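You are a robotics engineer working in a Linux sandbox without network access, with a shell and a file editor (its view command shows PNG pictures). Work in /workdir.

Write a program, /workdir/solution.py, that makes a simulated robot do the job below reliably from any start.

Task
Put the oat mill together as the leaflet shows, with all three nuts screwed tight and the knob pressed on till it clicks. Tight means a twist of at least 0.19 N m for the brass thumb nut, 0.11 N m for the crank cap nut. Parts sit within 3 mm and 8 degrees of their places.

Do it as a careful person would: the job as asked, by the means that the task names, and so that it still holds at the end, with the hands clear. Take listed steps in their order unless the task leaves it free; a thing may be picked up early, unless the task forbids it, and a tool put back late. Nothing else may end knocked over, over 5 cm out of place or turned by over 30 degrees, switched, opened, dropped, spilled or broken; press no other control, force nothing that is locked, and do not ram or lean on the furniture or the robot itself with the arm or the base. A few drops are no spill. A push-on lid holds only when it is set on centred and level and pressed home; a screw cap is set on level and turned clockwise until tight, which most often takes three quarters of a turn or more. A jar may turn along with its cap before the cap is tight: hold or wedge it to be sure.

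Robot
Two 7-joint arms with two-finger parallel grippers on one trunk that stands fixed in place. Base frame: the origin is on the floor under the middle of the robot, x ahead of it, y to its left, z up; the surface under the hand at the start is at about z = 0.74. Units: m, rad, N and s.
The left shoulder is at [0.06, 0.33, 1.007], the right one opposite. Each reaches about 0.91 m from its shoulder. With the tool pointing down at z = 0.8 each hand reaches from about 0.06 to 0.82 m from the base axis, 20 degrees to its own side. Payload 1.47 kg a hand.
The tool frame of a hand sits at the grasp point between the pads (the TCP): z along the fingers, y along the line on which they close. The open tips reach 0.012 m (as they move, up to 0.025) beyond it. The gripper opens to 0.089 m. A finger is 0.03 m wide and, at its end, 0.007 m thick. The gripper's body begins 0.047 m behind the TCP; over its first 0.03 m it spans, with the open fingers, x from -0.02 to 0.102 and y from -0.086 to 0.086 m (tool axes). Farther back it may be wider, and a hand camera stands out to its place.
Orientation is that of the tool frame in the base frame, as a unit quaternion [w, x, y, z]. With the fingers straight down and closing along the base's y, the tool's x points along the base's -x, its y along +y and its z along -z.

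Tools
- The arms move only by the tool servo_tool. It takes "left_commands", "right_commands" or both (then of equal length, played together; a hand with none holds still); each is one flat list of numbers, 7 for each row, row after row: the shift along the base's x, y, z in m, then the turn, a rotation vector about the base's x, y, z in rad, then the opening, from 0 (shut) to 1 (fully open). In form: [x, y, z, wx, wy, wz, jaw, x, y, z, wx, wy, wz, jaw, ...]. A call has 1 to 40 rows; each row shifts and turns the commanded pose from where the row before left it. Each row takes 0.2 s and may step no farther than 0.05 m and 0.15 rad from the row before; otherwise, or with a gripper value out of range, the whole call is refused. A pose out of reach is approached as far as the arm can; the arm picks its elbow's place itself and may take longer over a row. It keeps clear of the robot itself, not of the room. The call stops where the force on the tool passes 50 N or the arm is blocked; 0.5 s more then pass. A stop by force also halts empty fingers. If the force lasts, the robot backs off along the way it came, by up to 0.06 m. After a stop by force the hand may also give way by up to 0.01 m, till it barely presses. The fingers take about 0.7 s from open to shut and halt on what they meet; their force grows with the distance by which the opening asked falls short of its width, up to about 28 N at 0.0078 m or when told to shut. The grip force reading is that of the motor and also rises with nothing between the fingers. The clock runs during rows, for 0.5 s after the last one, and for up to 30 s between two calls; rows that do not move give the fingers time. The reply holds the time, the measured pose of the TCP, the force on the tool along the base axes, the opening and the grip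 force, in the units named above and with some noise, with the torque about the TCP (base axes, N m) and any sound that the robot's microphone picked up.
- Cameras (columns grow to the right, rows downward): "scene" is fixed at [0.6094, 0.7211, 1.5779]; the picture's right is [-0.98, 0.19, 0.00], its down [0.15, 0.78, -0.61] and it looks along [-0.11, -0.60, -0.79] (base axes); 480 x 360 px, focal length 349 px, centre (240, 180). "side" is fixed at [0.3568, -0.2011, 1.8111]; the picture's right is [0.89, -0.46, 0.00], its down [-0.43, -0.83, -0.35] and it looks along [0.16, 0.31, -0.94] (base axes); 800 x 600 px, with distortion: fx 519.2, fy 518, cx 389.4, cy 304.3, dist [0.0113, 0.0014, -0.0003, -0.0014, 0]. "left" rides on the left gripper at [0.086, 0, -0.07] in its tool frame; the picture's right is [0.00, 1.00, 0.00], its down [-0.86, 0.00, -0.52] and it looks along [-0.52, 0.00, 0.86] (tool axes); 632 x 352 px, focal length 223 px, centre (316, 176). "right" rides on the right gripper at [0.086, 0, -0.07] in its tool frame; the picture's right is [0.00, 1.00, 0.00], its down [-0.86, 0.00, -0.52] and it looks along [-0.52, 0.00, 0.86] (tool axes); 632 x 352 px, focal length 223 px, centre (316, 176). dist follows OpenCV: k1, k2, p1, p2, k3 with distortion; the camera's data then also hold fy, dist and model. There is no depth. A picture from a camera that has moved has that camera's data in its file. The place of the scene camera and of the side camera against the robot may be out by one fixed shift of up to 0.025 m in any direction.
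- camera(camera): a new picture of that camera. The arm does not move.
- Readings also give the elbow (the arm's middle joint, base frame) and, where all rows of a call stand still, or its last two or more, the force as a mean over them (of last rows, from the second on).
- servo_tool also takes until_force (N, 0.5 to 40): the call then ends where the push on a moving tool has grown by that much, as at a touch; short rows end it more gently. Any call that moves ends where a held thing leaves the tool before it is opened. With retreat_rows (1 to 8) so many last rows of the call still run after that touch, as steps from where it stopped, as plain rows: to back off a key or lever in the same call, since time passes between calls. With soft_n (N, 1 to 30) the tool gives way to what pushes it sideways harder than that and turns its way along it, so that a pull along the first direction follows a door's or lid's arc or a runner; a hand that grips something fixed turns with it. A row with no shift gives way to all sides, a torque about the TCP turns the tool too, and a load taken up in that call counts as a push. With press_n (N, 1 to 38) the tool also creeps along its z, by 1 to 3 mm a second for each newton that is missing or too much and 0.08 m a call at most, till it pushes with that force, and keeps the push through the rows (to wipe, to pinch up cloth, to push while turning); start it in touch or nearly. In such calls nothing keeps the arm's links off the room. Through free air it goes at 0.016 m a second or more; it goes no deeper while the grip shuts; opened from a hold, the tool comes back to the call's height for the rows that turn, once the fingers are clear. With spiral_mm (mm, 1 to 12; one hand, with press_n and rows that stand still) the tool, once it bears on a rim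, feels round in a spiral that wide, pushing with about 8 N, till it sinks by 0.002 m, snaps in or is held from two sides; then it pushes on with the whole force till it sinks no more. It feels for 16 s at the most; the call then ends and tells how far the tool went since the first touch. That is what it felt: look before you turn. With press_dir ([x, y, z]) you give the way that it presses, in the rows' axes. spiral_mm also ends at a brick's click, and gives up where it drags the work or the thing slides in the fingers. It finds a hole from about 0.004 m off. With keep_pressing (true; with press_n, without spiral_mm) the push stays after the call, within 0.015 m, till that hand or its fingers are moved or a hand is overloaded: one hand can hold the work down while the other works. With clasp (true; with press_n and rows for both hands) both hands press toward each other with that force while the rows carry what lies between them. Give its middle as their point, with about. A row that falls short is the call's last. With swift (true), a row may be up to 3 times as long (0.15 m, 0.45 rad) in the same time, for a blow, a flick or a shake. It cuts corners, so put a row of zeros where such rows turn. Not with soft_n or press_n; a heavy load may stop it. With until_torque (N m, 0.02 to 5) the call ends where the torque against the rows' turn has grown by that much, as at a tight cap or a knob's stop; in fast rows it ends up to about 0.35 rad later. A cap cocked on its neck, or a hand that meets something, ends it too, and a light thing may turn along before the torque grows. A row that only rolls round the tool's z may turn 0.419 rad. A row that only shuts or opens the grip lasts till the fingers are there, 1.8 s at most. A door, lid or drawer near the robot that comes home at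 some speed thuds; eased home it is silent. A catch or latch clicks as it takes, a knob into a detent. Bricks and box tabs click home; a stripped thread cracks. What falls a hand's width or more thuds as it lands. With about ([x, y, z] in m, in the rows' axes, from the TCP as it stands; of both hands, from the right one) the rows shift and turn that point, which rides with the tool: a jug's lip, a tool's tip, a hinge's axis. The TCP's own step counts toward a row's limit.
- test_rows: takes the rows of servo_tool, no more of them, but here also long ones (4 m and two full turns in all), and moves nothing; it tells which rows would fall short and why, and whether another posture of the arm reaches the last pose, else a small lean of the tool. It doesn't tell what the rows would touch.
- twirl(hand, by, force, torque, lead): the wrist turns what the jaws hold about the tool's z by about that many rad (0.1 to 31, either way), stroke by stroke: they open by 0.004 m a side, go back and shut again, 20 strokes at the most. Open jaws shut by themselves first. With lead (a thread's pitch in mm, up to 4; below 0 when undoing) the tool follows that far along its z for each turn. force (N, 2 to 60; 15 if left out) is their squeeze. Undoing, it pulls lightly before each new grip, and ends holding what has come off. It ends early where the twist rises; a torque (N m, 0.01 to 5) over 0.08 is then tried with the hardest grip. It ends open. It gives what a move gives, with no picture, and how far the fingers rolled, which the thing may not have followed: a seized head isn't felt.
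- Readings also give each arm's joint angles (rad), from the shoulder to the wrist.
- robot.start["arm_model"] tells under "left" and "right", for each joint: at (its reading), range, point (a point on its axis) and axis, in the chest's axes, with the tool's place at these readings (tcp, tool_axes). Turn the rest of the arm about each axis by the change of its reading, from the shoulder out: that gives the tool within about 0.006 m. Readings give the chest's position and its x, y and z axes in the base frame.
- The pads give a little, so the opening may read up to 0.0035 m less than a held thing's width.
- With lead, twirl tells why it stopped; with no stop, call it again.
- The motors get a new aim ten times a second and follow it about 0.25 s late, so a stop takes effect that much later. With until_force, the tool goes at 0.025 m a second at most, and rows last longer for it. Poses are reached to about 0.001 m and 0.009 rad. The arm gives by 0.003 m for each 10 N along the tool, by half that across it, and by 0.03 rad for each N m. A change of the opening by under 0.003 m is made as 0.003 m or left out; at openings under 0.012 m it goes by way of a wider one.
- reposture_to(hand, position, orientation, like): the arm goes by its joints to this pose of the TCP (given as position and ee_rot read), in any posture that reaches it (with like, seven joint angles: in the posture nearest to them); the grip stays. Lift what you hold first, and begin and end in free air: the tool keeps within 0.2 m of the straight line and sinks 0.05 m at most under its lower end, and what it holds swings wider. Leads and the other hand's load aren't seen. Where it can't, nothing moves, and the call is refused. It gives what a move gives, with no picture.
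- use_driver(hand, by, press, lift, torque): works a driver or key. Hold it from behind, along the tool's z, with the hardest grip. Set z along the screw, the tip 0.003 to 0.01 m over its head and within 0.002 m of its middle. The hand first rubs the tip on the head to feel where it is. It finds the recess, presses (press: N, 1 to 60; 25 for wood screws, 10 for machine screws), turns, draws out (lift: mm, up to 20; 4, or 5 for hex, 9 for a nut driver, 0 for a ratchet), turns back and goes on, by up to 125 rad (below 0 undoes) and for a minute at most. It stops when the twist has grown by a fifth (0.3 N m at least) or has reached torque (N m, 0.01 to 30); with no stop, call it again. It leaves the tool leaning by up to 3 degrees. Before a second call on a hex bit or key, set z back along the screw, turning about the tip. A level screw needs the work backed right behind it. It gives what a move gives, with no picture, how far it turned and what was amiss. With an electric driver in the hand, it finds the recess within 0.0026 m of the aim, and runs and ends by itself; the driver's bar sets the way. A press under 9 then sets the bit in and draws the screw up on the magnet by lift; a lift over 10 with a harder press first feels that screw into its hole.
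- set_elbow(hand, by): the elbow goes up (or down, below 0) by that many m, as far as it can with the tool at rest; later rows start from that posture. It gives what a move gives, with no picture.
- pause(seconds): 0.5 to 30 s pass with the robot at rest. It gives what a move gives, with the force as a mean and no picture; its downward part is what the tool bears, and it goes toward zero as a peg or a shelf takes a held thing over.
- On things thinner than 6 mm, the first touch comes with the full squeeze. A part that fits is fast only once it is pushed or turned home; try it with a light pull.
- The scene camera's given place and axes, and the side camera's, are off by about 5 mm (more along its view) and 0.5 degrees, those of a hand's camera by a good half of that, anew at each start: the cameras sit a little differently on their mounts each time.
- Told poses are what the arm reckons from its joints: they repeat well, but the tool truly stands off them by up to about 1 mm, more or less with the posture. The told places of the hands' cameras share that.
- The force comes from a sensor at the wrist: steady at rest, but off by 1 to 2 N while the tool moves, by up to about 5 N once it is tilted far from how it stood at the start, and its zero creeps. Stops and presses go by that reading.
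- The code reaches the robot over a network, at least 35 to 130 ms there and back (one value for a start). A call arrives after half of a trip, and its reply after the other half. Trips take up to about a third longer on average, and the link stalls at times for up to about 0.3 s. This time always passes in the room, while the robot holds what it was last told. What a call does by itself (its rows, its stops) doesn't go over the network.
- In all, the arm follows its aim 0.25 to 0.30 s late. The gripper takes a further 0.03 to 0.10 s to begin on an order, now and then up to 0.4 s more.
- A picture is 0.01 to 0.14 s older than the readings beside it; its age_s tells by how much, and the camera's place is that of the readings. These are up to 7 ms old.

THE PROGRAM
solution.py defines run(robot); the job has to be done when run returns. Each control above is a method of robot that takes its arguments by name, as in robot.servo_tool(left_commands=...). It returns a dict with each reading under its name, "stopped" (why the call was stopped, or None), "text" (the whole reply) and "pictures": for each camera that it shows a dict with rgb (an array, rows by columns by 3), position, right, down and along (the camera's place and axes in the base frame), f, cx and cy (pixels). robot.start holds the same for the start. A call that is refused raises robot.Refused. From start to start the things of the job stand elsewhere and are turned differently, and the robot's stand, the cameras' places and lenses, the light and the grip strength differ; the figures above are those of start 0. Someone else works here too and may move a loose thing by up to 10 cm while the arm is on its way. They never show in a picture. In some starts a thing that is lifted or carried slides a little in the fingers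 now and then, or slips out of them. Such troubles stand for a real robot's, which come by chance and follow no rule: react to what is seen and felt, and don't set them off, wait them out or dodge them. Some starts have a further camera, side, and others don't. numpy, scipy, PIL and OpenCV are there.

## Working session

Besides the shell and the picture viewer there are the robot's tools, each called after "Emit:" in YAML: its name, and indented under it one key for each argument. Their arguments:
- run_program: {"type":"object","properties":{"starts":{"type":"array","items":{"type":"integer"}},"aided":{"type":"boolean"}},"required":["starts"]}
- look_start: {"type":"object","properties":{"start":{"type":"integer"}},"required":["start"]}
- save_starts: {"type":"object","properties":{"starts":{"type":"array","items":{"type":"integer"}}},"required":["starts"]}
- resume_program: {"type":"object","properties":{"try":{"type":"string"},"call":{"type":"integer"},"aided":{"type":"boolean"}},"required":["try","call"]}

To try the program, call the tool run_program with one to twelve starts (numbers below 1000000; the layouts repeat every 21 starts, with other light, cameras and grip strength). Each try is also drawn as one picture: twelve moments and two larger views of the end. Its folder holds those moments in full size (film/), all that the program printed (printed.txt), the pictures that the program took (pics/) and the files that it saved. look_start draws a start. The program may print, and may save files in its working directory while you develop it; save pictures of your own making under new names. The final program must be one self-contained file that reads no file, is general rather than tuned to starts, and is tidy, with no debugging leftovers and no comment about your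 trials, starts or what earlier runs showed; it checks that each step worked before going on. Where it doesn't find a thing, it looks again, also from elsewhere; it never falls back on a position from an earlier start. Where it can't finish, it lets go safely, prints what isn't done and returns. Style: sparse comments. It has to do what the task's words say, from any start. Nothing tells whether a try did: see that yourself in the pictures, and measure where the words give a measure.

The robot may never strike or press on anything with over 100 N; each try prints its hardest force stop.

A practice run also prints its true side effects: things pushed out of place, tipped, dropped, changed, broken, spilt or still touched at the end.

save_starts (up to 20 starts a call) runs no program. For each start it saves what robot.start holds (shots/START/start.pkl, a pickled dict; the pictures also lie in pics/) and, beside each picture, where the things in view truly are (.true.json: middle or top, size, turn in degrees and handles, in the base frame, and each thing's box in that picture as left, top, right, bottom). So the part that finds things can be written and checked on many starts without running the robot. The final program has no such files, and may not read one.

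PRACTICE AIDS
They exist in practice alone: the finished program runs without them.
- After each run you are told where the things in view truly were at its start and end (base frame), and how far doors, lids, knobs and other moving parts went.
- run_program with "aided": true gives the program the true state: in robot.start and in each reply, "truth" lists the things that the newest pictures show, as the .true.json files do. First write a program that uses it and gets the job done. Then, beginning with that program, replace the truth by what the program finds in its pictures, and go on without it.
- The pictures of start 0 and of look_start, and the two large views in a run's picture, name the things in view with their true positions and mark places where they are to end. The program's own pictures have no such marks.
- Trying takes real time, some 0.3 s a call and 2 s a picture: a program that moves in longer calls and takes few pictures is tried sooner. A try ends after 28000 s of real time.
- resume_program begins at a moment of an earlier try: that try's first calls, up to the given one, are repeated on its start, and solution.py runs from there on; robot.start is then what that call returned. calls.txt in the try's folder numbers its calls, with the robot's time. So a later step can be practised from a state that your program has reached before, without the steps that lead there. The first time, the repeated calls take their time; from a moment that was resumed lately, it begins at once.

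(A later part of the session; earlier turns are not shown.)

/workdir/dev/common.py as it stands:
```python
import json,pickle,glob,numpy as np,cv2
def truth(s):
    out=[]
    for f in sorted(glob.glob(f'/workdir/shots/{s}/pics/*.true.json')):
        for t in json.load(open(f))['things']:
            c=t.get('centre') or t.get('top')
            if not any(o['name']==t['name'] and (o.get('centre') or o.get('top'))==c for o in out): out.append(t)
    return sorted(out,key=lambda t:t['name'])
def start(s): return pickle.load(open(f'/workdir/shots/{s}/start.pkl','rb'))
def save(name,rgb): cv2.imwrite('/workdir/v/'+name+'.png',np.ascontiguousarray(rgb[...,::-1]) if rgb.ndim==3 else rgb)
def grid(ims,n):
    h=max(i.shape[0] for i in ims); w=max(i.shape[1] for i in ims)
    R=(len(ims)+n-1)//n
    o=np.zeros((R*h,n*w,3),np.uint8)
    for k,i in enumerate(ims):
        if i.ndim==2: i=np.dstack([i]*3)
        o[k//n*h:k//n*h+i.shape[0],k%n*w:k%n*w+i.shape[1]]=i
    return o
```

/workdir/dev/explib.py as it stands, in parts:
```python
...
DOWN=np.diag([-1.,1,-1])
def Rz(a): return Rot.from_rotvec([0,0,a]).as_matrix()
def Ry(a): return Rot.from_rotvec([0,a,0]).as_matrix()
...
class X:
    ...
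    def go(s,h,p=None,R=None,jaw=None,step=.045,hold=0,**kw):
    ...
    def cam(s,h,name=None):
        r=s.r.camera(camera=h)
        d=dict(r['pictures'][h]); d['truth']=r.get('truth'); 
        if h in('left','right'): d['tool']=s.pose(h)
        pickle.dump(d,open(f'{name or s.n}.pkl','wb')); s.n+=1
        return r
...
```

Emit:
run_program:
  starts: [0]
  aided: true

```text
start 0: the program ran to its end; ended at 156 s after 162 calls; force stops 2, the hardest at 61 N; side effects: none; picture: runs/005_start0/film.png
truly, at the start (base frame, m): flour cup middle [0.434, 0.244, 0.767], turned 93.0 degrees; flour sieve middle [0.481, 0.445, 0.758], turned 94.0 degrees; spacer post middle [0.393, 0.132, 0.768], turned 20.0 degrees; spacer post middle [0.723, 0.483, 0.768], turned 167.0 degrees; spacer post middle [0.682, 0.35, 0.777], turned -90.0 degrees; spacer post middle [0.729, 0.1, 0.777], turned 131.0 degrees; burr deck middle [0.477, 0.034, 0.759], turned -149.0 degrees; mill axle middle [0.682, -0.075, 0.806], turned -90.0 degrees; cone burr middle [0.723, -0.264, 0.763], turned -174.0 degrees; ring burr middle [0.512, 0.24, 0.76], turned 28.0 degrees; mill hopper middle [0.556, 0.467, 0.767], turned -4.0 degrees; mill bridge middle [0.414, -0.131, 0.752], turned 98.0 degrees; mill crank middle [0.484, -0.219, 0.761], turned -90.0 degrees; brass thumb nut middle [0.482, 0.177, 0.757], turned 74.0 degrees; brass thumb nut middle [0.733, -0.145, 0.757], turned -73.0 degrees; crank cap nut middle [0.592, -0.215, 0.758], turned -90.0 degrees
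truly, at the end (base frame, m): flour cup middle [0.434, 0.244, 0.767], turned 93.0 degrees; flour sieve middle [0.481, 0.445, 0.758], turned 94.0 degrees; spacer post middle [0.393, 0.132, 0.768], turned 20.0 degrees; spacer post middle [0.723, 0.483, 0.768], turned 167.0 degrees; spacer post middle [0.682, 0.35, 0.777], turned -90.0 degrees; spacer post middle [0.729, 0.1, 0.777], turned 131.0 degrees; burr deck middle [0.477, 0.034, 0.759], turned -149.0 degrees; mill axle middle [0.682, -0.075, 0.806], turned -90.0 degrees; cone burr middle [0.723, -0.264, 0.763], turned -174.0 degrees; ring burr middle [0.512, 0.24, 0.76], turned 28.0 degrees; mill hopper middle [0.624, 0.505, 0.761], turned 20.0 degrees; mill bridge middle [0.414, -0.131, 0.752], turned 98.0 degrees; mill crank middle [0.484, -0.219, 0.761], turned -90.0 degrees; brass thumb nut middle [0.482, 0.177, 0.757], turned 74.0 degrees; brass thumb nut middle [0.733, -0.145, 0.757], turned -73.0 degrees; crank cap nut middle [0.592, -0.215, 0.758], turned -90.0 degrees
 press of base, trunk or arm so far: 100 N
stops so far: 32, the hardest at 61 N
stopped in row 6 (left hand): the force on the tool passed its limit at 61 N (the readings are from after the stop) (hand on the other arm); the commanded pose is now the measured one
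go left [0.5  0.06 0.95] err [ 1.2  1.7 -1.1] [-0.81  0.16  0.97] None F [-3.5, -1.0, -0.9] w 0.0268 q [2.492, -0.784, -1.602, 1.836, -0.796, 1.351, -0.464] [] 1.54
t: 153.8
left_position: [0.5012, 0.0617, 0.9489]
left_ee_rot: [0.006, 0.713, -0.701, 0.004]
left_contact_force: [-3.5, -1.0, -0.9]
left_mean force: [-3.14, -0.87, -0.94]
left_torque: [0.19, -0.39, -0.18]
left_width: 0.0268
left_grasp_force: 0.0
left_joint angles: [2.492, -0.784, -1.602, 1.836, -0.796, 1.351, -0.464]
left_elbow: [0.2571, 0.4141, 1.2139]
right_position: [0.5832, -0.0051, 0.9977]
right_ee_rot: [0.086, -0.488, 0.86, 0.121]
right_contact_force: [3.1, -0.4, 1.4]
right_mean force: [2.78, -0.17, 1.64]
right_torque: [0.12, 0.26, -0.13]
right_width: 0.0887
right_grasp_force: 0.0
right_joint angles: [-0.291, 1.599, 2.169, 1.463, -1.576, 1.876, -3.0]
right_elbow: [0.354, -0.373, 1.028]
left joints allow a turn about the tool's z of: [2.793, -3.84]
chest position: [0.0, -0.0001, 1.0071]
chest axes: [[1.0, 0.0, 0.0], [0.0, 1.0, 0.0], [0.0, 0.0, 1.0]]
hardest press of base, trunk or arm so far: 100 N
stops so far: 32, the hardest at 61 N
go left [0.5  0.06 0.95] err [ 1.   1.6 -0.4] [-0.16  0.32  0.16] None F [-2.6, 1.3, -1.5] w 0.0 q [2.505, -0.782, -1.606, 1.827, -0.796, 1.363, -0.476] [] 1.78
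t: 155.5
left_position: [0.501, 0.0616, 0.9496]
left_ee_rot: [0.003, 0.708, -0.706, -0.001]
left_contact_force: [-2.6, 1.3, -1.5]
left_mean force: [-2.46, 1.33, -1.44]
left_torque: [-0.05, -0.29, -0.12]
left_width: 0.0
left_grasp_force: 22.6
left_joint angles: [2.505, -0.782, -1.606, 1.827, -0.796, 1.363, -0.476]
left_elbow: [0.2579, 0.4109, 1.2141]
right_position: [0.5829, -0.0056, 0.9978]
right_ee_rot: [0.088, -0.49, 0.858, 0.123]
right_contact_force: [2.2, -2.3, 2.0]
right_mean force: [2.13, -2.44, 2.06]
right_torque: [0.21, 0.24, 0.05]
right_width: 0.0887
right_grasp_force: 0.0
right_joint angles: [-0.295, 1.602, 2.171, 1.468, -1.574, 1.874, -3.004]
right_elbow: [0.3539, -0.3741, 1.0271]
left joints allow a turn about the tool's z of: [2.793, -3.84]
chest position: [0.0, -0.0001, 1.0071]
chest axes: [[1.0, 0.0, 0.0], [0.0, 1.0, 0.0], [0.0, 0.0, 1.0]]
hardest press of base, trunk or arm so far: 100 N
stops so far: 32, the hardest at 61 N
```

```bash
cd /workdir; grep -n "^go" runs/005_start0/printed.txt | grep -v "\] None" | cut -c1-330 | head -8;  grep -n "^go right" runs/005_start0/printed.txt | sed -n 1,34p | sed 's/F \[.*w 0.08..//' | cut -c1-170
```

```text
45:go right [ 0.489 -0.131  0.97 ] err [-2.  16.3 -9.4] [ 0.46 -0.34  5.62] stopped in row 10 (right hand): the arm was blocked (upper arm on something outside); the commanded pose is now the measured one F [-0.3, -0.1, 0.4] w 0.0887 q [-0.588, 1.607, 2.119, 1.901, -1.419, 2.091, -1.895] [] 3.29
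46:go right [ 0.489 -0.131  0.82 ] err [ -1.6  15.  118.9] [ 0.   -0.34  5.04] stopped in row 2 (right hand): the arm was blocked (upper arm on something outside); the commanded pose is now the measured one F [-0.9, -0.1, 0.2] w 0.0887 q [-0.614, 1.634, 2.077, 1.939, -1.443, 2.063, -1.89] [] 1.13
47:go right [ 0.429 -0.131  0.82 ] err [ 51.2  17.5 109.4] [-0.23 -0.46  5.39] stopped in row 2 (right hand): the arm was blocked; the commanded pose is now the measured one F [-0.5, -0.1, 0.3] w 0.0887 q [-0.574, 1.73, 2.122, 1.972, -1.515, 2.143, -1.869] [] 1.79
48:go right [ 0.414 -0.091  0.82 ] err [42.2 -9.3 75.5] [ -0.17  -0.17 -59.1 ] stopped in row 5 (right hand): the arm was blocked (upper arm on something outside); the commanded pose is now the measured one F [-0.1, -0.2, 0.1] w 0.0887 q [-0.578, 1.82, 2.08, 2.07, -1.562, 2.138, -2.251] [] 2.33
49:go right [ 0.384 -0.131  0.82 ] err [65.6 32.7 69.9] [   0.15   -0.45 -138.8 ] stopped in row 3 (right hand): the arm was blocked (upper arm on something outside); the commanded pose is now the measured one F [-0.4, -0.5, 0.2] w 0.0887 q [-0.621, 1.766, 2.025, 2.1, -1.522, 2.063, -2.416] [] 1.28
50:go right [ 0.384 -0.131  0.97 ] err [ 63.2  33.8 -80.4] [  -0.59    0.   -136.84] stopped in row 2 (right hand): the arm was blocked; the commanded pose is now the measured one F [0.0, -0.4, 0.2] w 0.0887 q [-0.621, 1.761, 2.019, 2.096, -1.508, 2.056, -2.447] [] 1.17
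51:go right [ 0.559 -0.219  0.97 ] err [-111.1  121.4  -79.6] [ 0.23  0.59 41.84] stopped in row 2 (right hand): the arm was blocked; the commanded pose is now the measured one F [-0.5, -0.6, 0.0] w 0.0887 q [-0.576, 1.847, 2.08, 2.089, -1.562, 2.145, -2.423] [] 1.5
52:go right [ 0.559 -0.219  0.81 ] err [-99.8 112.7  69.6] [ 0.47  1.05 37.45] stopped in row 3 (right hand): the arm was blocked (upper arm on something outside); the commanded pose is now the measured one F [-1.0, -0.2, 0.1] w 0.0887 q [-0.602, 1.862, 2.059, 2.079, -1.585, 2.133, -2.393] [] 1.66
1:go right [ 0.5  -0.3   1.05] err [ 0.6  0.1 -0.2] [0.11 0.11 0.  ] None  q [0.48, -0.138, -0.386, 1.943, -0.051, 1.328, -3.032] [] 1.17
39:go right [0.552 0.034 0.97 ] err [-0.3  0.  -0.8] [-0.11  0.11  0.  ] None  q [0.742, 0.501, -0.141, 1.363, 0.07, 1.285, -2.543] [] 2.05
40:go right [0.552 0.034 0.83 ] err [1.5 0.1 1.3] [ 0.    0.   -0.11] None  q [0.744, 0.628, -0.136, 1.569, 0.098, 0.953, -2.564] [] 1.06
41:go right [0.492 0.034 0.83 ] err [-0.5 -0.8 -1.2] [ 0.   -0.11 -0.11] None  q [0.805, 0.473, -0.117, 1.824, 0.07, 0.846, -2.485] [] 0.83
42:go right [0.477 0.074 0.83 ] err [ 1.2 -4.5 -0.3] [  0.     0.16 -10.67] None  q [-0.175, 1.625, 1.792, 1.648, -1.604, 1.796, -3.063] [] 2.9
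43:go right [0.447 0.034 0.83 ] err [31.1 34.3 -0.2] [  -0.13    0.13 -100.46] None  q [-0.178, 1.623, 1.792, 1.651, -1.604, 1.794, -3.063] [] 0.76
44:go right [0.447 0.034 0.97 ] err [  33.2   32.7 -141.3] [  -0.13    0.13 -101.03] None  q [-0.183, 1.625, 1.789, 1.649, -1.604, 1.792, -3.06] [] 1.54
45:go right [ 0.489 -0.131  0.97 ] err [-2.  16.3 -9.4] [ 0.46 -0.34  5.62] stopped in row 10 (right hand): the arm was blocked (upper arm on something outside); the comm
46:go right [ 0.489 -0.131  0.82 ] err [ -1.6  15.  118.9] [ 0.   -0.34  5.04] stopped in row 2 (right hand): the arm was blocked (upper arm on something outside); the co
47:go right [ 0.429 -0.131  0.82 ] err [ 51.2  17.5 109.4] [-0.23 -0.46  5.39] stopped in row 2 (right hand): the arm was blocked; the commanded pose is now the measured 
48:go right [ 0.414 -0.091  0.82 ] err [42.2 -9.3 75.5] [ -0.17  -0.17 -59.1 ] stopped in row 5 (right hand): the arm was blocked (upper arm on something outside); the co
49:go right [ 0.384 -0.131  0.82 ] err [65.6 32.7 69.9] [   0.15   -0.45 -138.8 ] stopped in row 3 (right hand): the arm was blocked (upper arm on something outside); the
50:go right [ 0.384 -0.131  0.97 ] err [ 63.2  33.8 -80.4] [  -0.59    0.   -136.84] stopped in row 2 (right hand): the arm was blocked; the commanded pose is now the mea
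51:go right [ 0.559 -0.219  0.97 ] err [-111.1  121.4  -79.6] [ 0.23  0.59 41.84] stopped in row 2 (right hand): the arm was blocked; the commanded pose is now the measur
52:go right [ 0.559 -0.219  0.81 ] err [-99.8 112.7  69.6] [ 0.47  1.05 37.45] stopped in row 3 (right hand): the arm was blocked (upper arm on something outside); the co
53:go right [ 0.499 -0.219  0.81 ] err [-38.1 109.2  64.3] [ 0.7   1.28 35.27] stopped in row 2 (right hand): the arm was blocked (upper arm on something outside); the co
54:go right [ 0.484 -0.179  0.81 ] err [-22.6  67.   58.8] [ -0.25   1.42 -49.46] stopped in row 3 (right hand): the arm was blocked (upper arm on something outside); the
55:go right [ 0.454 -0.219  0.81 ] err [  6.2 105.   56.4] [  -1.6     1.02 -134.1 ] stopped in row 3 (right hand): the arm was blocked (upper arm on something outside); 
56:go right [ 0.454 -0.219  0.97 ] err [   4.5  106.1 -104. ] [  -1.88    1.16 -132.87] stopped in row 2 (right hand): the arm was blocked; the commanded pose is now the 
57:go right [ 0.59  -0.375  0.97 ] err [-127.6  255.1  -99.4] [ 1.29  1.41 45.28] stopped in row 2 (right hand): the arm was blocked (upper arm on something outside); the
58:go right [ 0.59  -0.375  0.79 ] err [-122.1  247.9   76.4] [ 1.41  1.53 43.79] stopped in row 2 (right hand): the arm was blocked (upper arm on something outside); the
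59:go right [ 0.53  -0.375  0.79 ] err [-60.5 239.5  72.8] [ 1.29  1.64 41.98] stopped in row 2 (right hand): the arm was blocked (upper arm on something outside); the co
60:go right [ 0.515 -0.335  0.79 ] err [-41.9 206.4  68. ] [ -0.58   2.58 -45.13] stopped in row 2 (right hand): the arm was blocked (upper arm on something outside); the
61:go right [ 0.485 -0.375  0.79 ] err [-12.6 242.   65.1] [  -2.72    2.15 -130.08] stopped in row 2 (right hand): the arm was blocked (upper arm on something outside); 
62:go right [ 0.485 -0.375  0.97 ] err [ -12.2  235.  -109.3] [  -2.68    1.98 -125.37] stopped in row 3 (right hand): the arm was blocked (upper arm on something outside
63:go right [ 0.667 -0.215  0.97 ] err [-191.7   75.6 -109.3] [ 1.9   2.38 53.63] stopped in row 2 (right hand): the arm was blocked; the commanded pose is now the measur
64:go right [ 0.667 -0.215  0.8  ] err [-173.8   70.2   54.9] [ 1.89  2.48 48.3 ] stopped in row 3 (right hand): the arm was blocked (upper arm on something outside); the
65:go right [ 0.607 -0.215  0.8  ] err [-112.6   71.9   52.5] [ 2.24  2.48 47.27] stopped in row 2 (right hand): the arm was blocked (upper arm on something outside); the
66:go right [ 0.592 -0.175  0.8  ] err [-82.7  27.2  45.2] [ -0.33   2.8  -36.2 ] stopped in row 3 (right hand): the arm was blocked (upper arm on something outside); the
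67:go right [ 0.562 -0.215  0.8  ] err [-53.2  69.5  43.4] [  -2.95    2.4  -124.54] stopped in row 2 (right hand): the arm was blocked (upper arm on something outside); 
68:go right [ 0.562 -0.215  0.97 ] err [ -51.6   69.3 -118.8] [  -2.47    2.75 -117.46] stopped in row 3 (right hand): the arm was blocked; the commanded pose is now the 
69:go right [ 0.798 -0.264  0.97 ] err [-265.3  111.9 -110.1] [ 2.51  2.03 57.63] stopped in row 3 (right hand): the arm was blocked (upper arm on something outside); the
70:go right [ 0.798 -0.264  0.8  ] err [-262.5  112.5   58. ] [ 2.99  2.15 56.85] stopped in row 2 (right hand): the arm was blocked (upper arm on something outside); the
71:go right [ 0.738 -0.264  0.8  ] err [-184.   104.8   53.2] [ 3.2   1.9  51.32] stopped in row 3 (right hand): the arm was blocked; the commanded pose is now the measur
```

```bash
cd /workdir; sed -i "s/^        print('go',h.*/        if s.last['stopped'] or np.linalg.norm(p1-p)>.004: print('go',h,p.round(4),'err',((p1-p)*1000).round(1),s.last['stopped'],'q',s.last[h+'_joint angles'])/" dev/explib.py; cat dev/explib.py > solution.py; cat >> solution.py <<'E'
def run(robot):
    x=X(robot)
    Rr=dict(deck=(.477,.034,.759),bridge=(.414,-.131,.752),crank=(.484,-.219,.761),knob=(.515,-.375,.75),cap=(.592,-.215,.758),cone=(.723,-.264,.763),axle=(.682,-.075,.83))
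    x.go('left',[.45,.4,1.05],Rz(.3)@DOWN)
    h='right'
    for k,p in Rr.items():
        p=np.array(p)
        zt=dict(axle=.9,deck=.83,bridge=.82,crank=.81,knob=.79,cap=.8,cone=.8,post=.83).get(k,.815)
        for i,(yaw,off) in enumerate([(0,.075),(0,.015),(-1.57,.04),(-3.1,.03)]):
            R=Rz(yaw)@DOWN
            t=p-R[:,0]*off; t[2]=zt
            if i==0: x.go(h,[t[0],t[1],.97],R)
            x.go(h,t,R); x.cam(h,f'{k}{i}')
        x.go(h,[t[0],t[1],.97],R)
    for i,(yaw,t) in enumerate([(-0.01,(.66,.09,.97)),(0,(.56,.09,.97)),(0,(.53,.09,.86)),(0,(.53,.09,.97)),(-1.57,(.62,.1,.97))]):
        x.go('right',t,Rz(yaw)@DOWN); x.cam('right',f'base{i}')
    x.go('right',(.55,-.15,1.0),Rz(0)@DOWN)
    x.go('left',(.55,.3,1.1),Rz(-.5)@Ry(-.5)@DOWN)
    x.go('left',(.44,.04,1.07),Rz(-1.0)@Ry(-np.radians(58.8))@DOWN)
    for i,(yaw,jaw) in enumerate([(-1,1),(-2.5708,1),(-4.1416,1),(-4.1416,.6),(-4.1416,.3),(-4.1416,0)]):
        x.go('right',(.53,-.1,1.0),Rz(yaw)@DOWN,jaw,hold=4); x.cam('left',f'grip{i}'); x.cam('right',f'own{i}')
E
cd dev; cat >> common.py <<'E'
def L(run,n): return pickle.load(open(glob.glob(f'/workdir/runs/{run:03d}_*/{n}.pkl')[0],'rb'))
def proj(p,X):
    d=np.asarray(X,float)-p['position']; z=d@p['along']
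    return np.stack([p['cx']+p['f']*(d@p['right'])/z,p['cy']+p['f']*(d@p['down'])/z],-1)
def rect(p,X,half=.04,n=400,interp=cv2.INTER_CUBIC):
    """virtual camera looking at X, upright"""
    X=np.array(X,float); a=X-p['position']; D=np.linalg.norm(a); a/=D
    r=-p['right']+a*(a@p['right']); r/=np.linalg.norm(r); d=np.cross(a,r)
    g=np.linspace(-half,half,n); U,V=np.meshgrid(g,g)
    uv=(proj(p,X+U[...,None]*r+V[...,None]*d)-.5).astype(np.float32)
    return cv2.remap(p['rgb'],uv[...,0],uv[...,1],interp)
E
python3 -c "
from common import *
D=dict(cup=(.434,.244,.767),sieve=(.481,.445,.758),hopper=(.556,.467,.767),post=(.682,.35,.777),ring=(.512,.24,.76),nut=(.482,.177,.757))
save('a',grid([rect(L(5,f'{k}{i}'),p,n=320) for i in range(4) for k,p in D.items()],6))"
```

```text
(no output)
```

View /workdir/v/a.png

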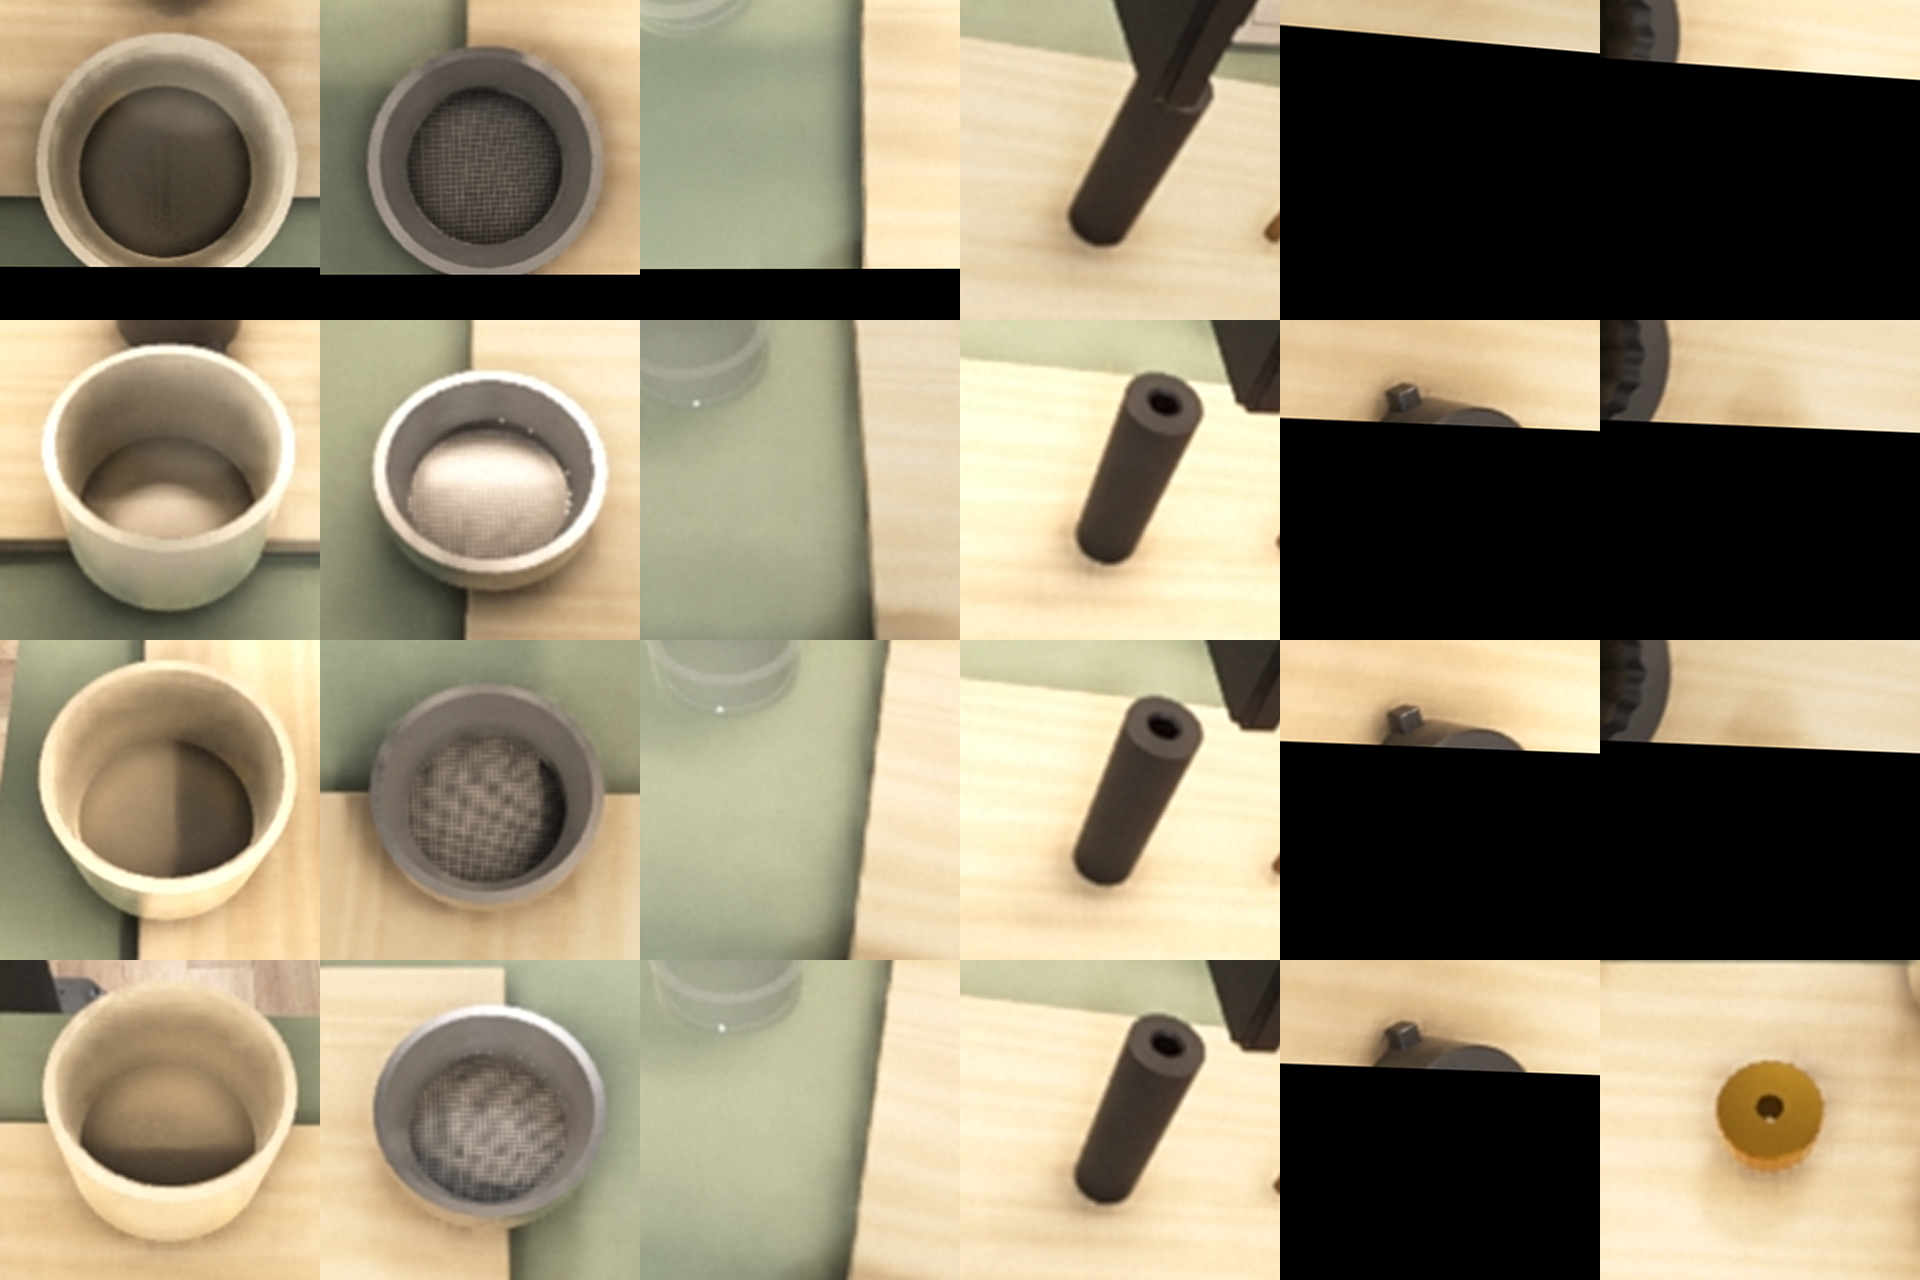

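Emit:
run_program:
  starts: [0]

```text
start 0: the program ran to its end; ended at 145 s after 102 calls; force stops 0; side effects: none; picture: runs/006_start0/film.png
truly, at the start (base frame, m): flour cup middle [0.434, 0.244, 0.767], turned 93.0 degrees; flour sieve middle [0.481, 0.445, 0.758], turned 94.0 degrees; spacer post middle [0.393, 0.132, 0.768], turned 20.0 degrees; spacer post middle [0.723, 0.483, 0.768], turned 167.0 degrees; spacer post middle [0.682, 0.35, 0.777], turned -90.0 degrees; spacer post middle [0.729, 0.1, 0.777], turned 131.0 degrees; burr deck middle [0.477, 0.034, 0.759], turned -149.0 degrees; mill axle middle [0.682, -0.075, 0.806], turned -90.0 degrees; cone burr middle [0.723, -0.264, 0.763], turned -174.0 degrees; ring burr middle [0.512, 0.24, 0.76], turned 28.0 degrees; mill hopper middle [0.556, 0.467, 0.767], turned -4.0 degrees; mill bridge middle [0.414, -0.131, 0.752], turned 98.0 degrees; mill crank middle [0.484, -0.219, 0.761], turned -90.0 degrees; brass thumb nut middle [0.482, 0.177, 0.757], turned 74.0 degrees; brass thumb nut middle [0.733, -0.145, 0.757], turned -73.0 degrees; crank cap nut middle [0.592, -0.215, 0.758], turned -90.0 degrees
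truly, at the end (base frame, m): flour cup middle [0.434, 0.244, 0.767], turned 93.0 degrees; flour sieve middle [0.481, 0.445, 0.758], turned 94.0 degrees; spacer post middle [0.393, 0.132, 0.768], turned 20.0 degrees; spacer post middle [0.723, 0.483, 0.768], turned 167.0 degrees; spacer post middle [0.682, 0.35, 0.777], turned -90.0 degrees; spacer post middle [0.729, 0.1, 0.777], turned 131.0 degrees; burr deck middle [0.477, 0.034, 0.759], turned -149.0 degrees; mill axle middle [0.682, -0.075, 0.806], turned -90.0 degrees; cone burr middle [0.723, -0.264, 0.763], turned -174.0 degrees; ring burr middle [0.512, 0.24, 0.76], turned 28.0 degrees; mill hopper middle [0.556, 0.467, 0.767], turned -4.0 degrees; mill bridge middle [0.414, -0.131, 0.752], turned 98.0 degrees; mill crank middle [0.484, -0.219, 0.761], turned -90.0 degrees; brass thumb nut middle [0.482, 0.177, 0.757], turned 74.0 degrees; brass thumb nut middle [0.733, -0.145, 0.757], turned -73.0 degrees; crank cap nut middle [0.592, -0.215, 0.758], turned -90.0 degrees
go right [ 0.59  -0.375  0.79 ] err [-0.5  0.6 72.4] stopped in row 5 (right hand): the arm was blocked (forearm on something outside); the commanded pose is now the measured one q [-0.726, 0.405, 0.71, 1.943, -0.353, 0.906, -2.979]
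go right [ 0.798 -0.264  0.97 ] err [-52.2  11.4  -0.6] None q [0.07, 1.087, 0.234, 0.365, -0.211, 1.696, -2.32]
go right [ 0.798 -0.264  0.8  ] err [-30.4   5.1  90.6] None q [0.054, 1.187, 0.222, 0.417, -0.206, 1.548, -2.639]
go right [ 0.757 -0.075  0.97 ] err [-29.3 -82.5  -1.3] None q [0.237, 1.098, 0.086, 0.342, -0.077, 1.705, -1.527]
go right [ 0.757 -0.075  0.9  ] err [-27.3 -70.4  57.5] None q [0.253, 1.115, 0.093, 0.344, -0.086, 1.679, -1.707]
go right [0.66 0.09 0.97] err [ -4.9 -70.6  -0.6] None q [0.518, 1.065, 0.056, 0.401, -0.049, 1.677, -1.279]
go right [0.62 0.1  0.97] err [-19.4  -3.2  -0.4] None q [0.658, 1.138, 0.073, 0.264, -0.065, 1.738, -1.215]
```

```bash
cd /workdir/dev; python3 -c "
from common import *
D=dict(deck=(.477,.034,.759),crank=(.484,-.219,.761),knob=(.515,-.375,.75),cap=(.592,-.215,.758),cone=(.723,-.264,.763),axle=(.682,-.075,.83))
H=dict(deck=.04,crank=.055,knob=.05,cap=.025,cone=.025,axle=.05)
save('a',grid([rect(L(6,f'{k}{i}'),p,H[k],n=320) for i in range(4) for k,p in D.items()],6))
save('b',grid([L(6,n)['rgb'][::-1,::-1] for n in 'base1 base2 base4 bridge1 deck1 grip0 grip1 grip2 grip5 own3 own4 own5'.split()],3))
"
```

```text
(no output)
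```

View /workdir/v/a.png

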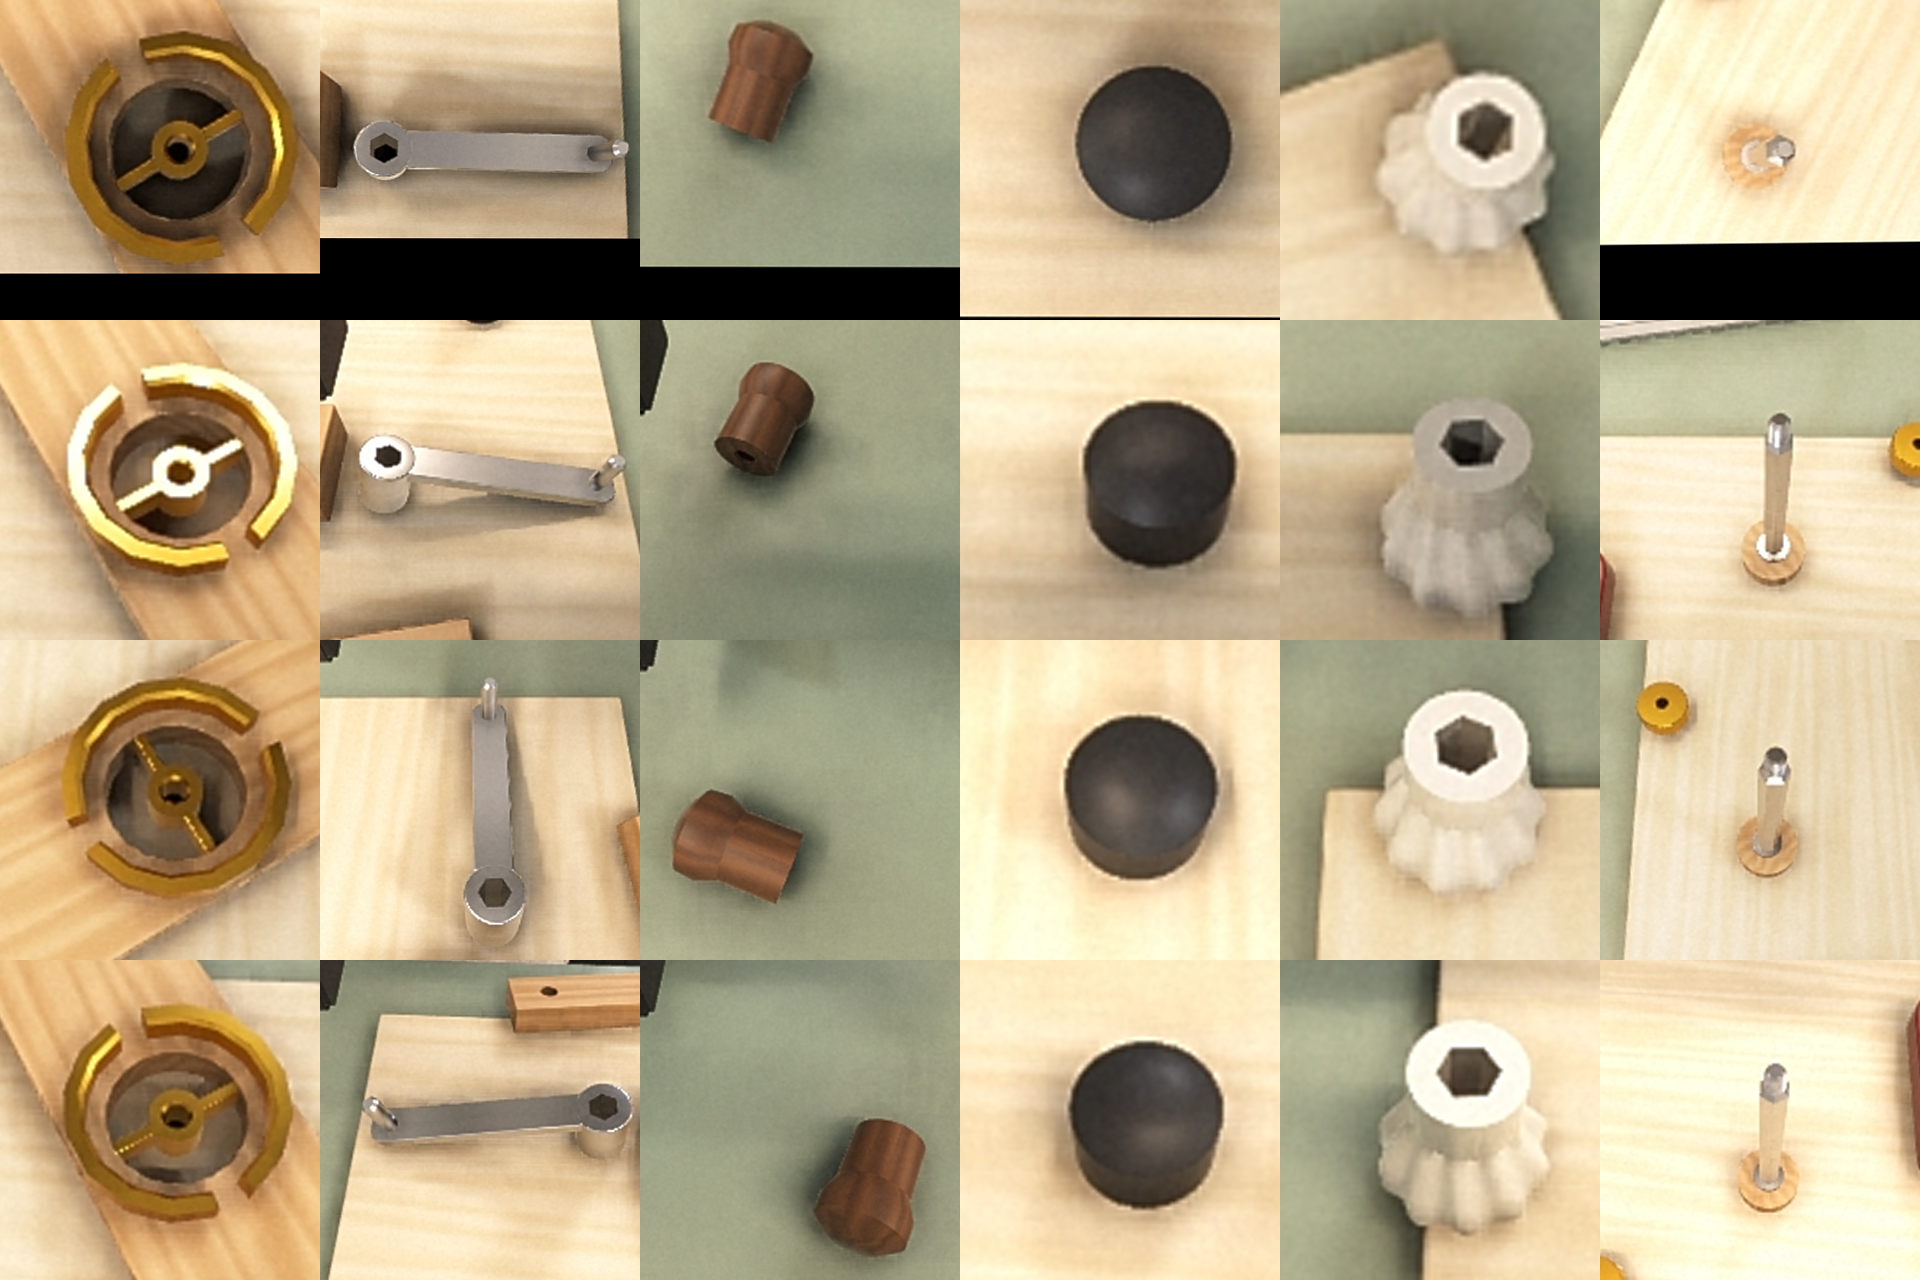

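View /workdir/v/b.png

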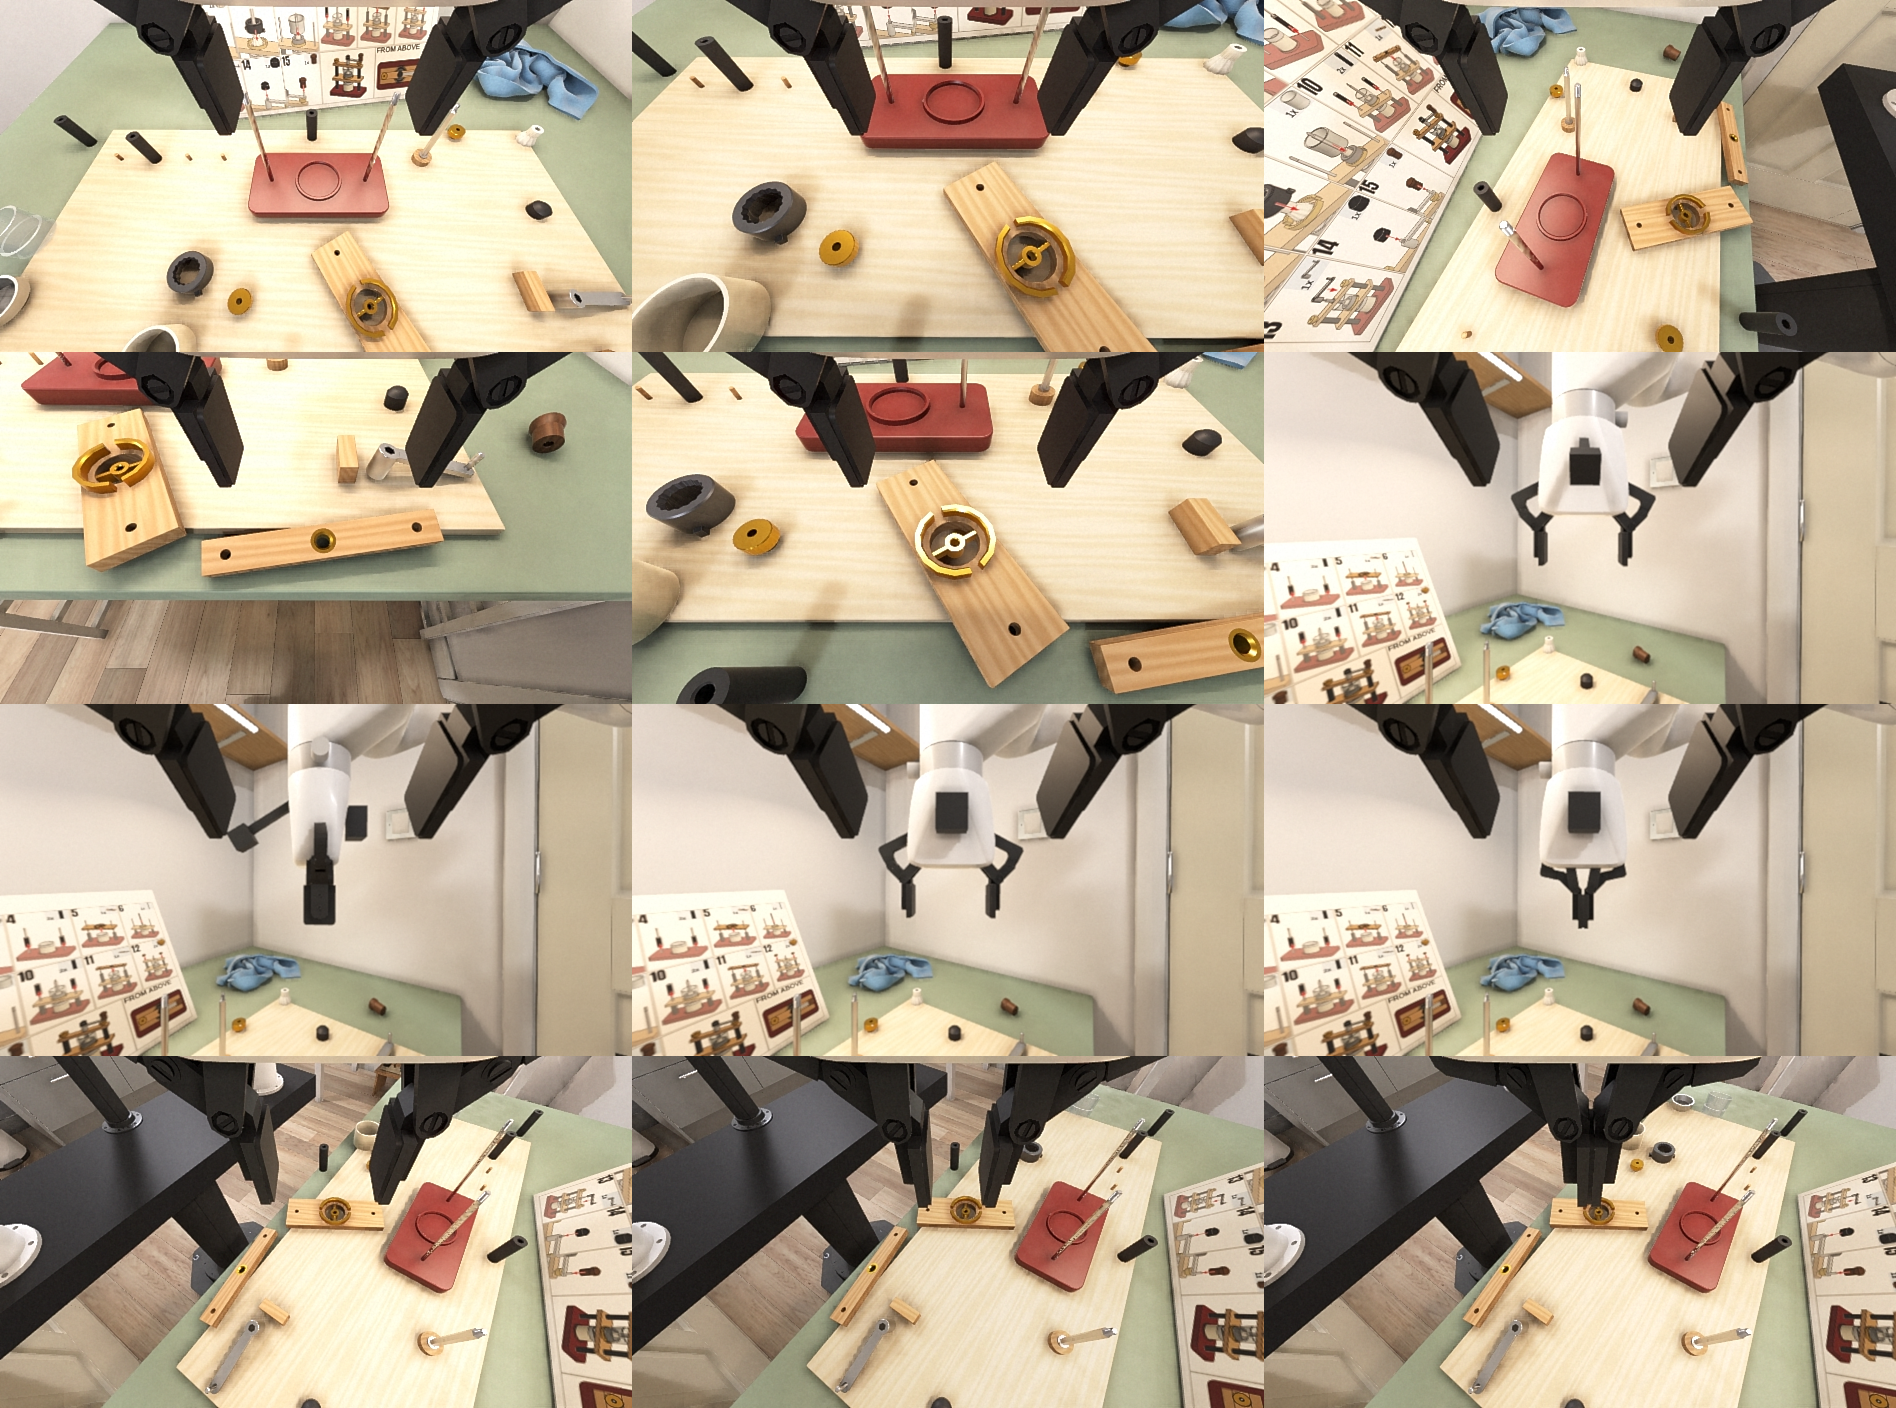

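```bash
cd /workdir/dev; cat >> common.py <<'E'
def ray(p,u,v):
    d=p['along']+p['right']*(u-p['cx'])/p['f']+p['down']*(v-p['cy'])/p['f']; return p['position'],d/np.linalg.norm(d)
def tri(rs):
    A=sum(np.eye(3)-np.outer(d,d) for o,d in rs); b=sum((np.eye(3)-np.outer(d,d))@o for o,d in rs); return np.linalg.solve(A,b)
def onz(p,u,v,z):
    o,d=ray(p,u,v); return o+d*(z-o[2])/d[2]
np.set_printoptions(suppress=True,precision=4,linewidth=170)
E
python3 -c "
from common import *
from scipy.spatial.transform import Rotation as Rot
d=start(0); P=d['pictures']
for uv in [(66,94),(130,220),(216,121),(587,122),(240,238),(513,238)]: print(onz(P['right'],*uv,.745))
print(onz(P['side'],640,600,.74),onz(P['side'],800,478,.74),onz(P['side'],499,49,.74))
def fk(m,q):
    R=np.eye(3);t=np.zeros(3);pts=[];ax=[]
    for p,a,q0,qi in zip(m['point'],m['axis'],m['at'],q):
        p=np.array(p);a=np.array(a);pts.append(R@p+t);ax.append(R@a)
        r=Rot.from_rotvec(a/np.linalg.norm(a)*(qi-q0)).as_matrix(); t=t+R@(p-r@p);R=R@r
    return np.array(pts),np.array(ax),R@m['tcp']+t,R@np.array(m['tool_axes']).T
for h in('left','right'):
    o=fk(d['arm_model'][h],np.zeros(7)); print(np.c_[o[0],o[1]].round(3),o[2],o[3].round(2).ravel())
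print(fk(d['arm_model']['right'],[-0.726, 0.405, 0.71, 1.943, -0.353, 0.906, -2.979])[0])
for s in range(0,21,1): print(s,start(s)['left_joint angles'],start(s)['right_joint angles'],start(s)['right_elbow'][1]) if s in(2,10,14,15,19) else 0
p=L(6,'base1');q=L(6,'base4');r=L(6,'own3')
f=lambda p,u,v,c,rw: ray(p,632-(u-632*c),352-(v-352*rw))
print(tri([f(p,319,180,0,0),f(q,1563,216,2,0),f(r,441,1225,0,3)]))
print(tri([f(p,246,93,0,0),f(q,1504,227,2,0),f(r,510,1122,0,3)]))
print(tri([f(p,396,94,0,0),f(q,1578,85,2,0),f(r,487,1192,0,3)]))
"

```

```text
[ 0.3801 -0.5344  0.745 ]
[ 0.6848 -0.5497  0.745 ]
[ 0.4305 -0.2726  0.745 ]
[0.4334 0.4468 0.745 ]
[ 0.749  -0.2828  0.745 ]
[0.7495 0.4472 0.745 ]
[ 0.6808 -0.5629  0.74  ] [ 1.0874 -0.5386  0.74  ] [1.1487 0.6723 0.74  ]
[[ 0.06   0.33   0.     0.     0.    -1.   ]
 [ 0.06   0.33   0.     0.     1.     0.   ]
 [ 0.06   0.33   0.293  0.    -0.    -1.   ]
 [ 0.112  0.33   0.293  0.     1.     0.   ]
 [ 0.035  0.33   0.636  0.    -0.    -1.   ]
 [ 0.035  0.33   0.636 -0.     1.    -0.   ]
 [-0.041  0.33   0.733  0.     0.    -1.   ]] [-0.041   0.33    0.8823] [-1.  0. -0. -0. -1. -0. -0. -0.  1.]
[[ 0.06  -0.33   0.     0.     0.     1.   ]
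 [ 0.06  -0.33   0.     0.     1.     0.   ]
 [ 0.06  -0.33   0.293  0.     0.     1.   ]
 [ 0.113 -0.33   0.293  0.     1.    -0.   ]
 [ 0.035 -0.33   0.636  0.    -0.     1.   ]
 [ 0.035 -0.33   0.636  0.     1.     0.   ]
 [-0.041 -0.33   0.733  0.     0.     1.   ]] [-0.0409 -0.33    0.8824] [-1. -0.  0.  0. -1.  0.  0.  0.  1.]
[[ 0.06   -0.33    0.    ]
 [ 0.06   -0.33    0.    ]
 [ 0.1464 -0.4067  0.2693]
 [ 0.1964 -0.4054  0.2536]
 [ 0.5122 -0.3831  0.1016]
 [ 0.5122 -0.3831  0.1016]
 [ 0.5879 -0.3723  0.005 ]]
2 [0.977, -0.188, -0.457, 1.96, -0.084, 1.353, -2.597] [1.368, -0.609, -0.827, 2.218, -0.443, 1.384, -2.414] -0.474
10 [0.932, -0.159, -0.417, 2.035, -0.066, 1.253, -2.601] [1.88, -0.696, -1.511, 1.787, -0.703, 1.443, -2.648] -0.4911
14 [-0.888, -0.442, 0.599, 2.065, 0.244, 1.452, 2.777] [0.218, 0.068, 0.302, 1.845, -0.021, 1.236, -2.618] -0.3002
15 [-1.056, -0.688, 0.714, 2.224, 0.431, 1.484, 2.635] [0.644, -0.152, 0.061, 1.862, 0.01, 1.431, -2.44] -0.323
19 [1.445, -0.714, -0.824, 2.147, -0.499, 1.529, -2.361] [0.653, -0.199, 0.026, 1.922, 0.003, 1.419, -2.464] -0.333
[0.6307 0.0878 0.7782]
[0.6324 0.1507 0.9149]
[0.6302 0.0218 0.9173]
```

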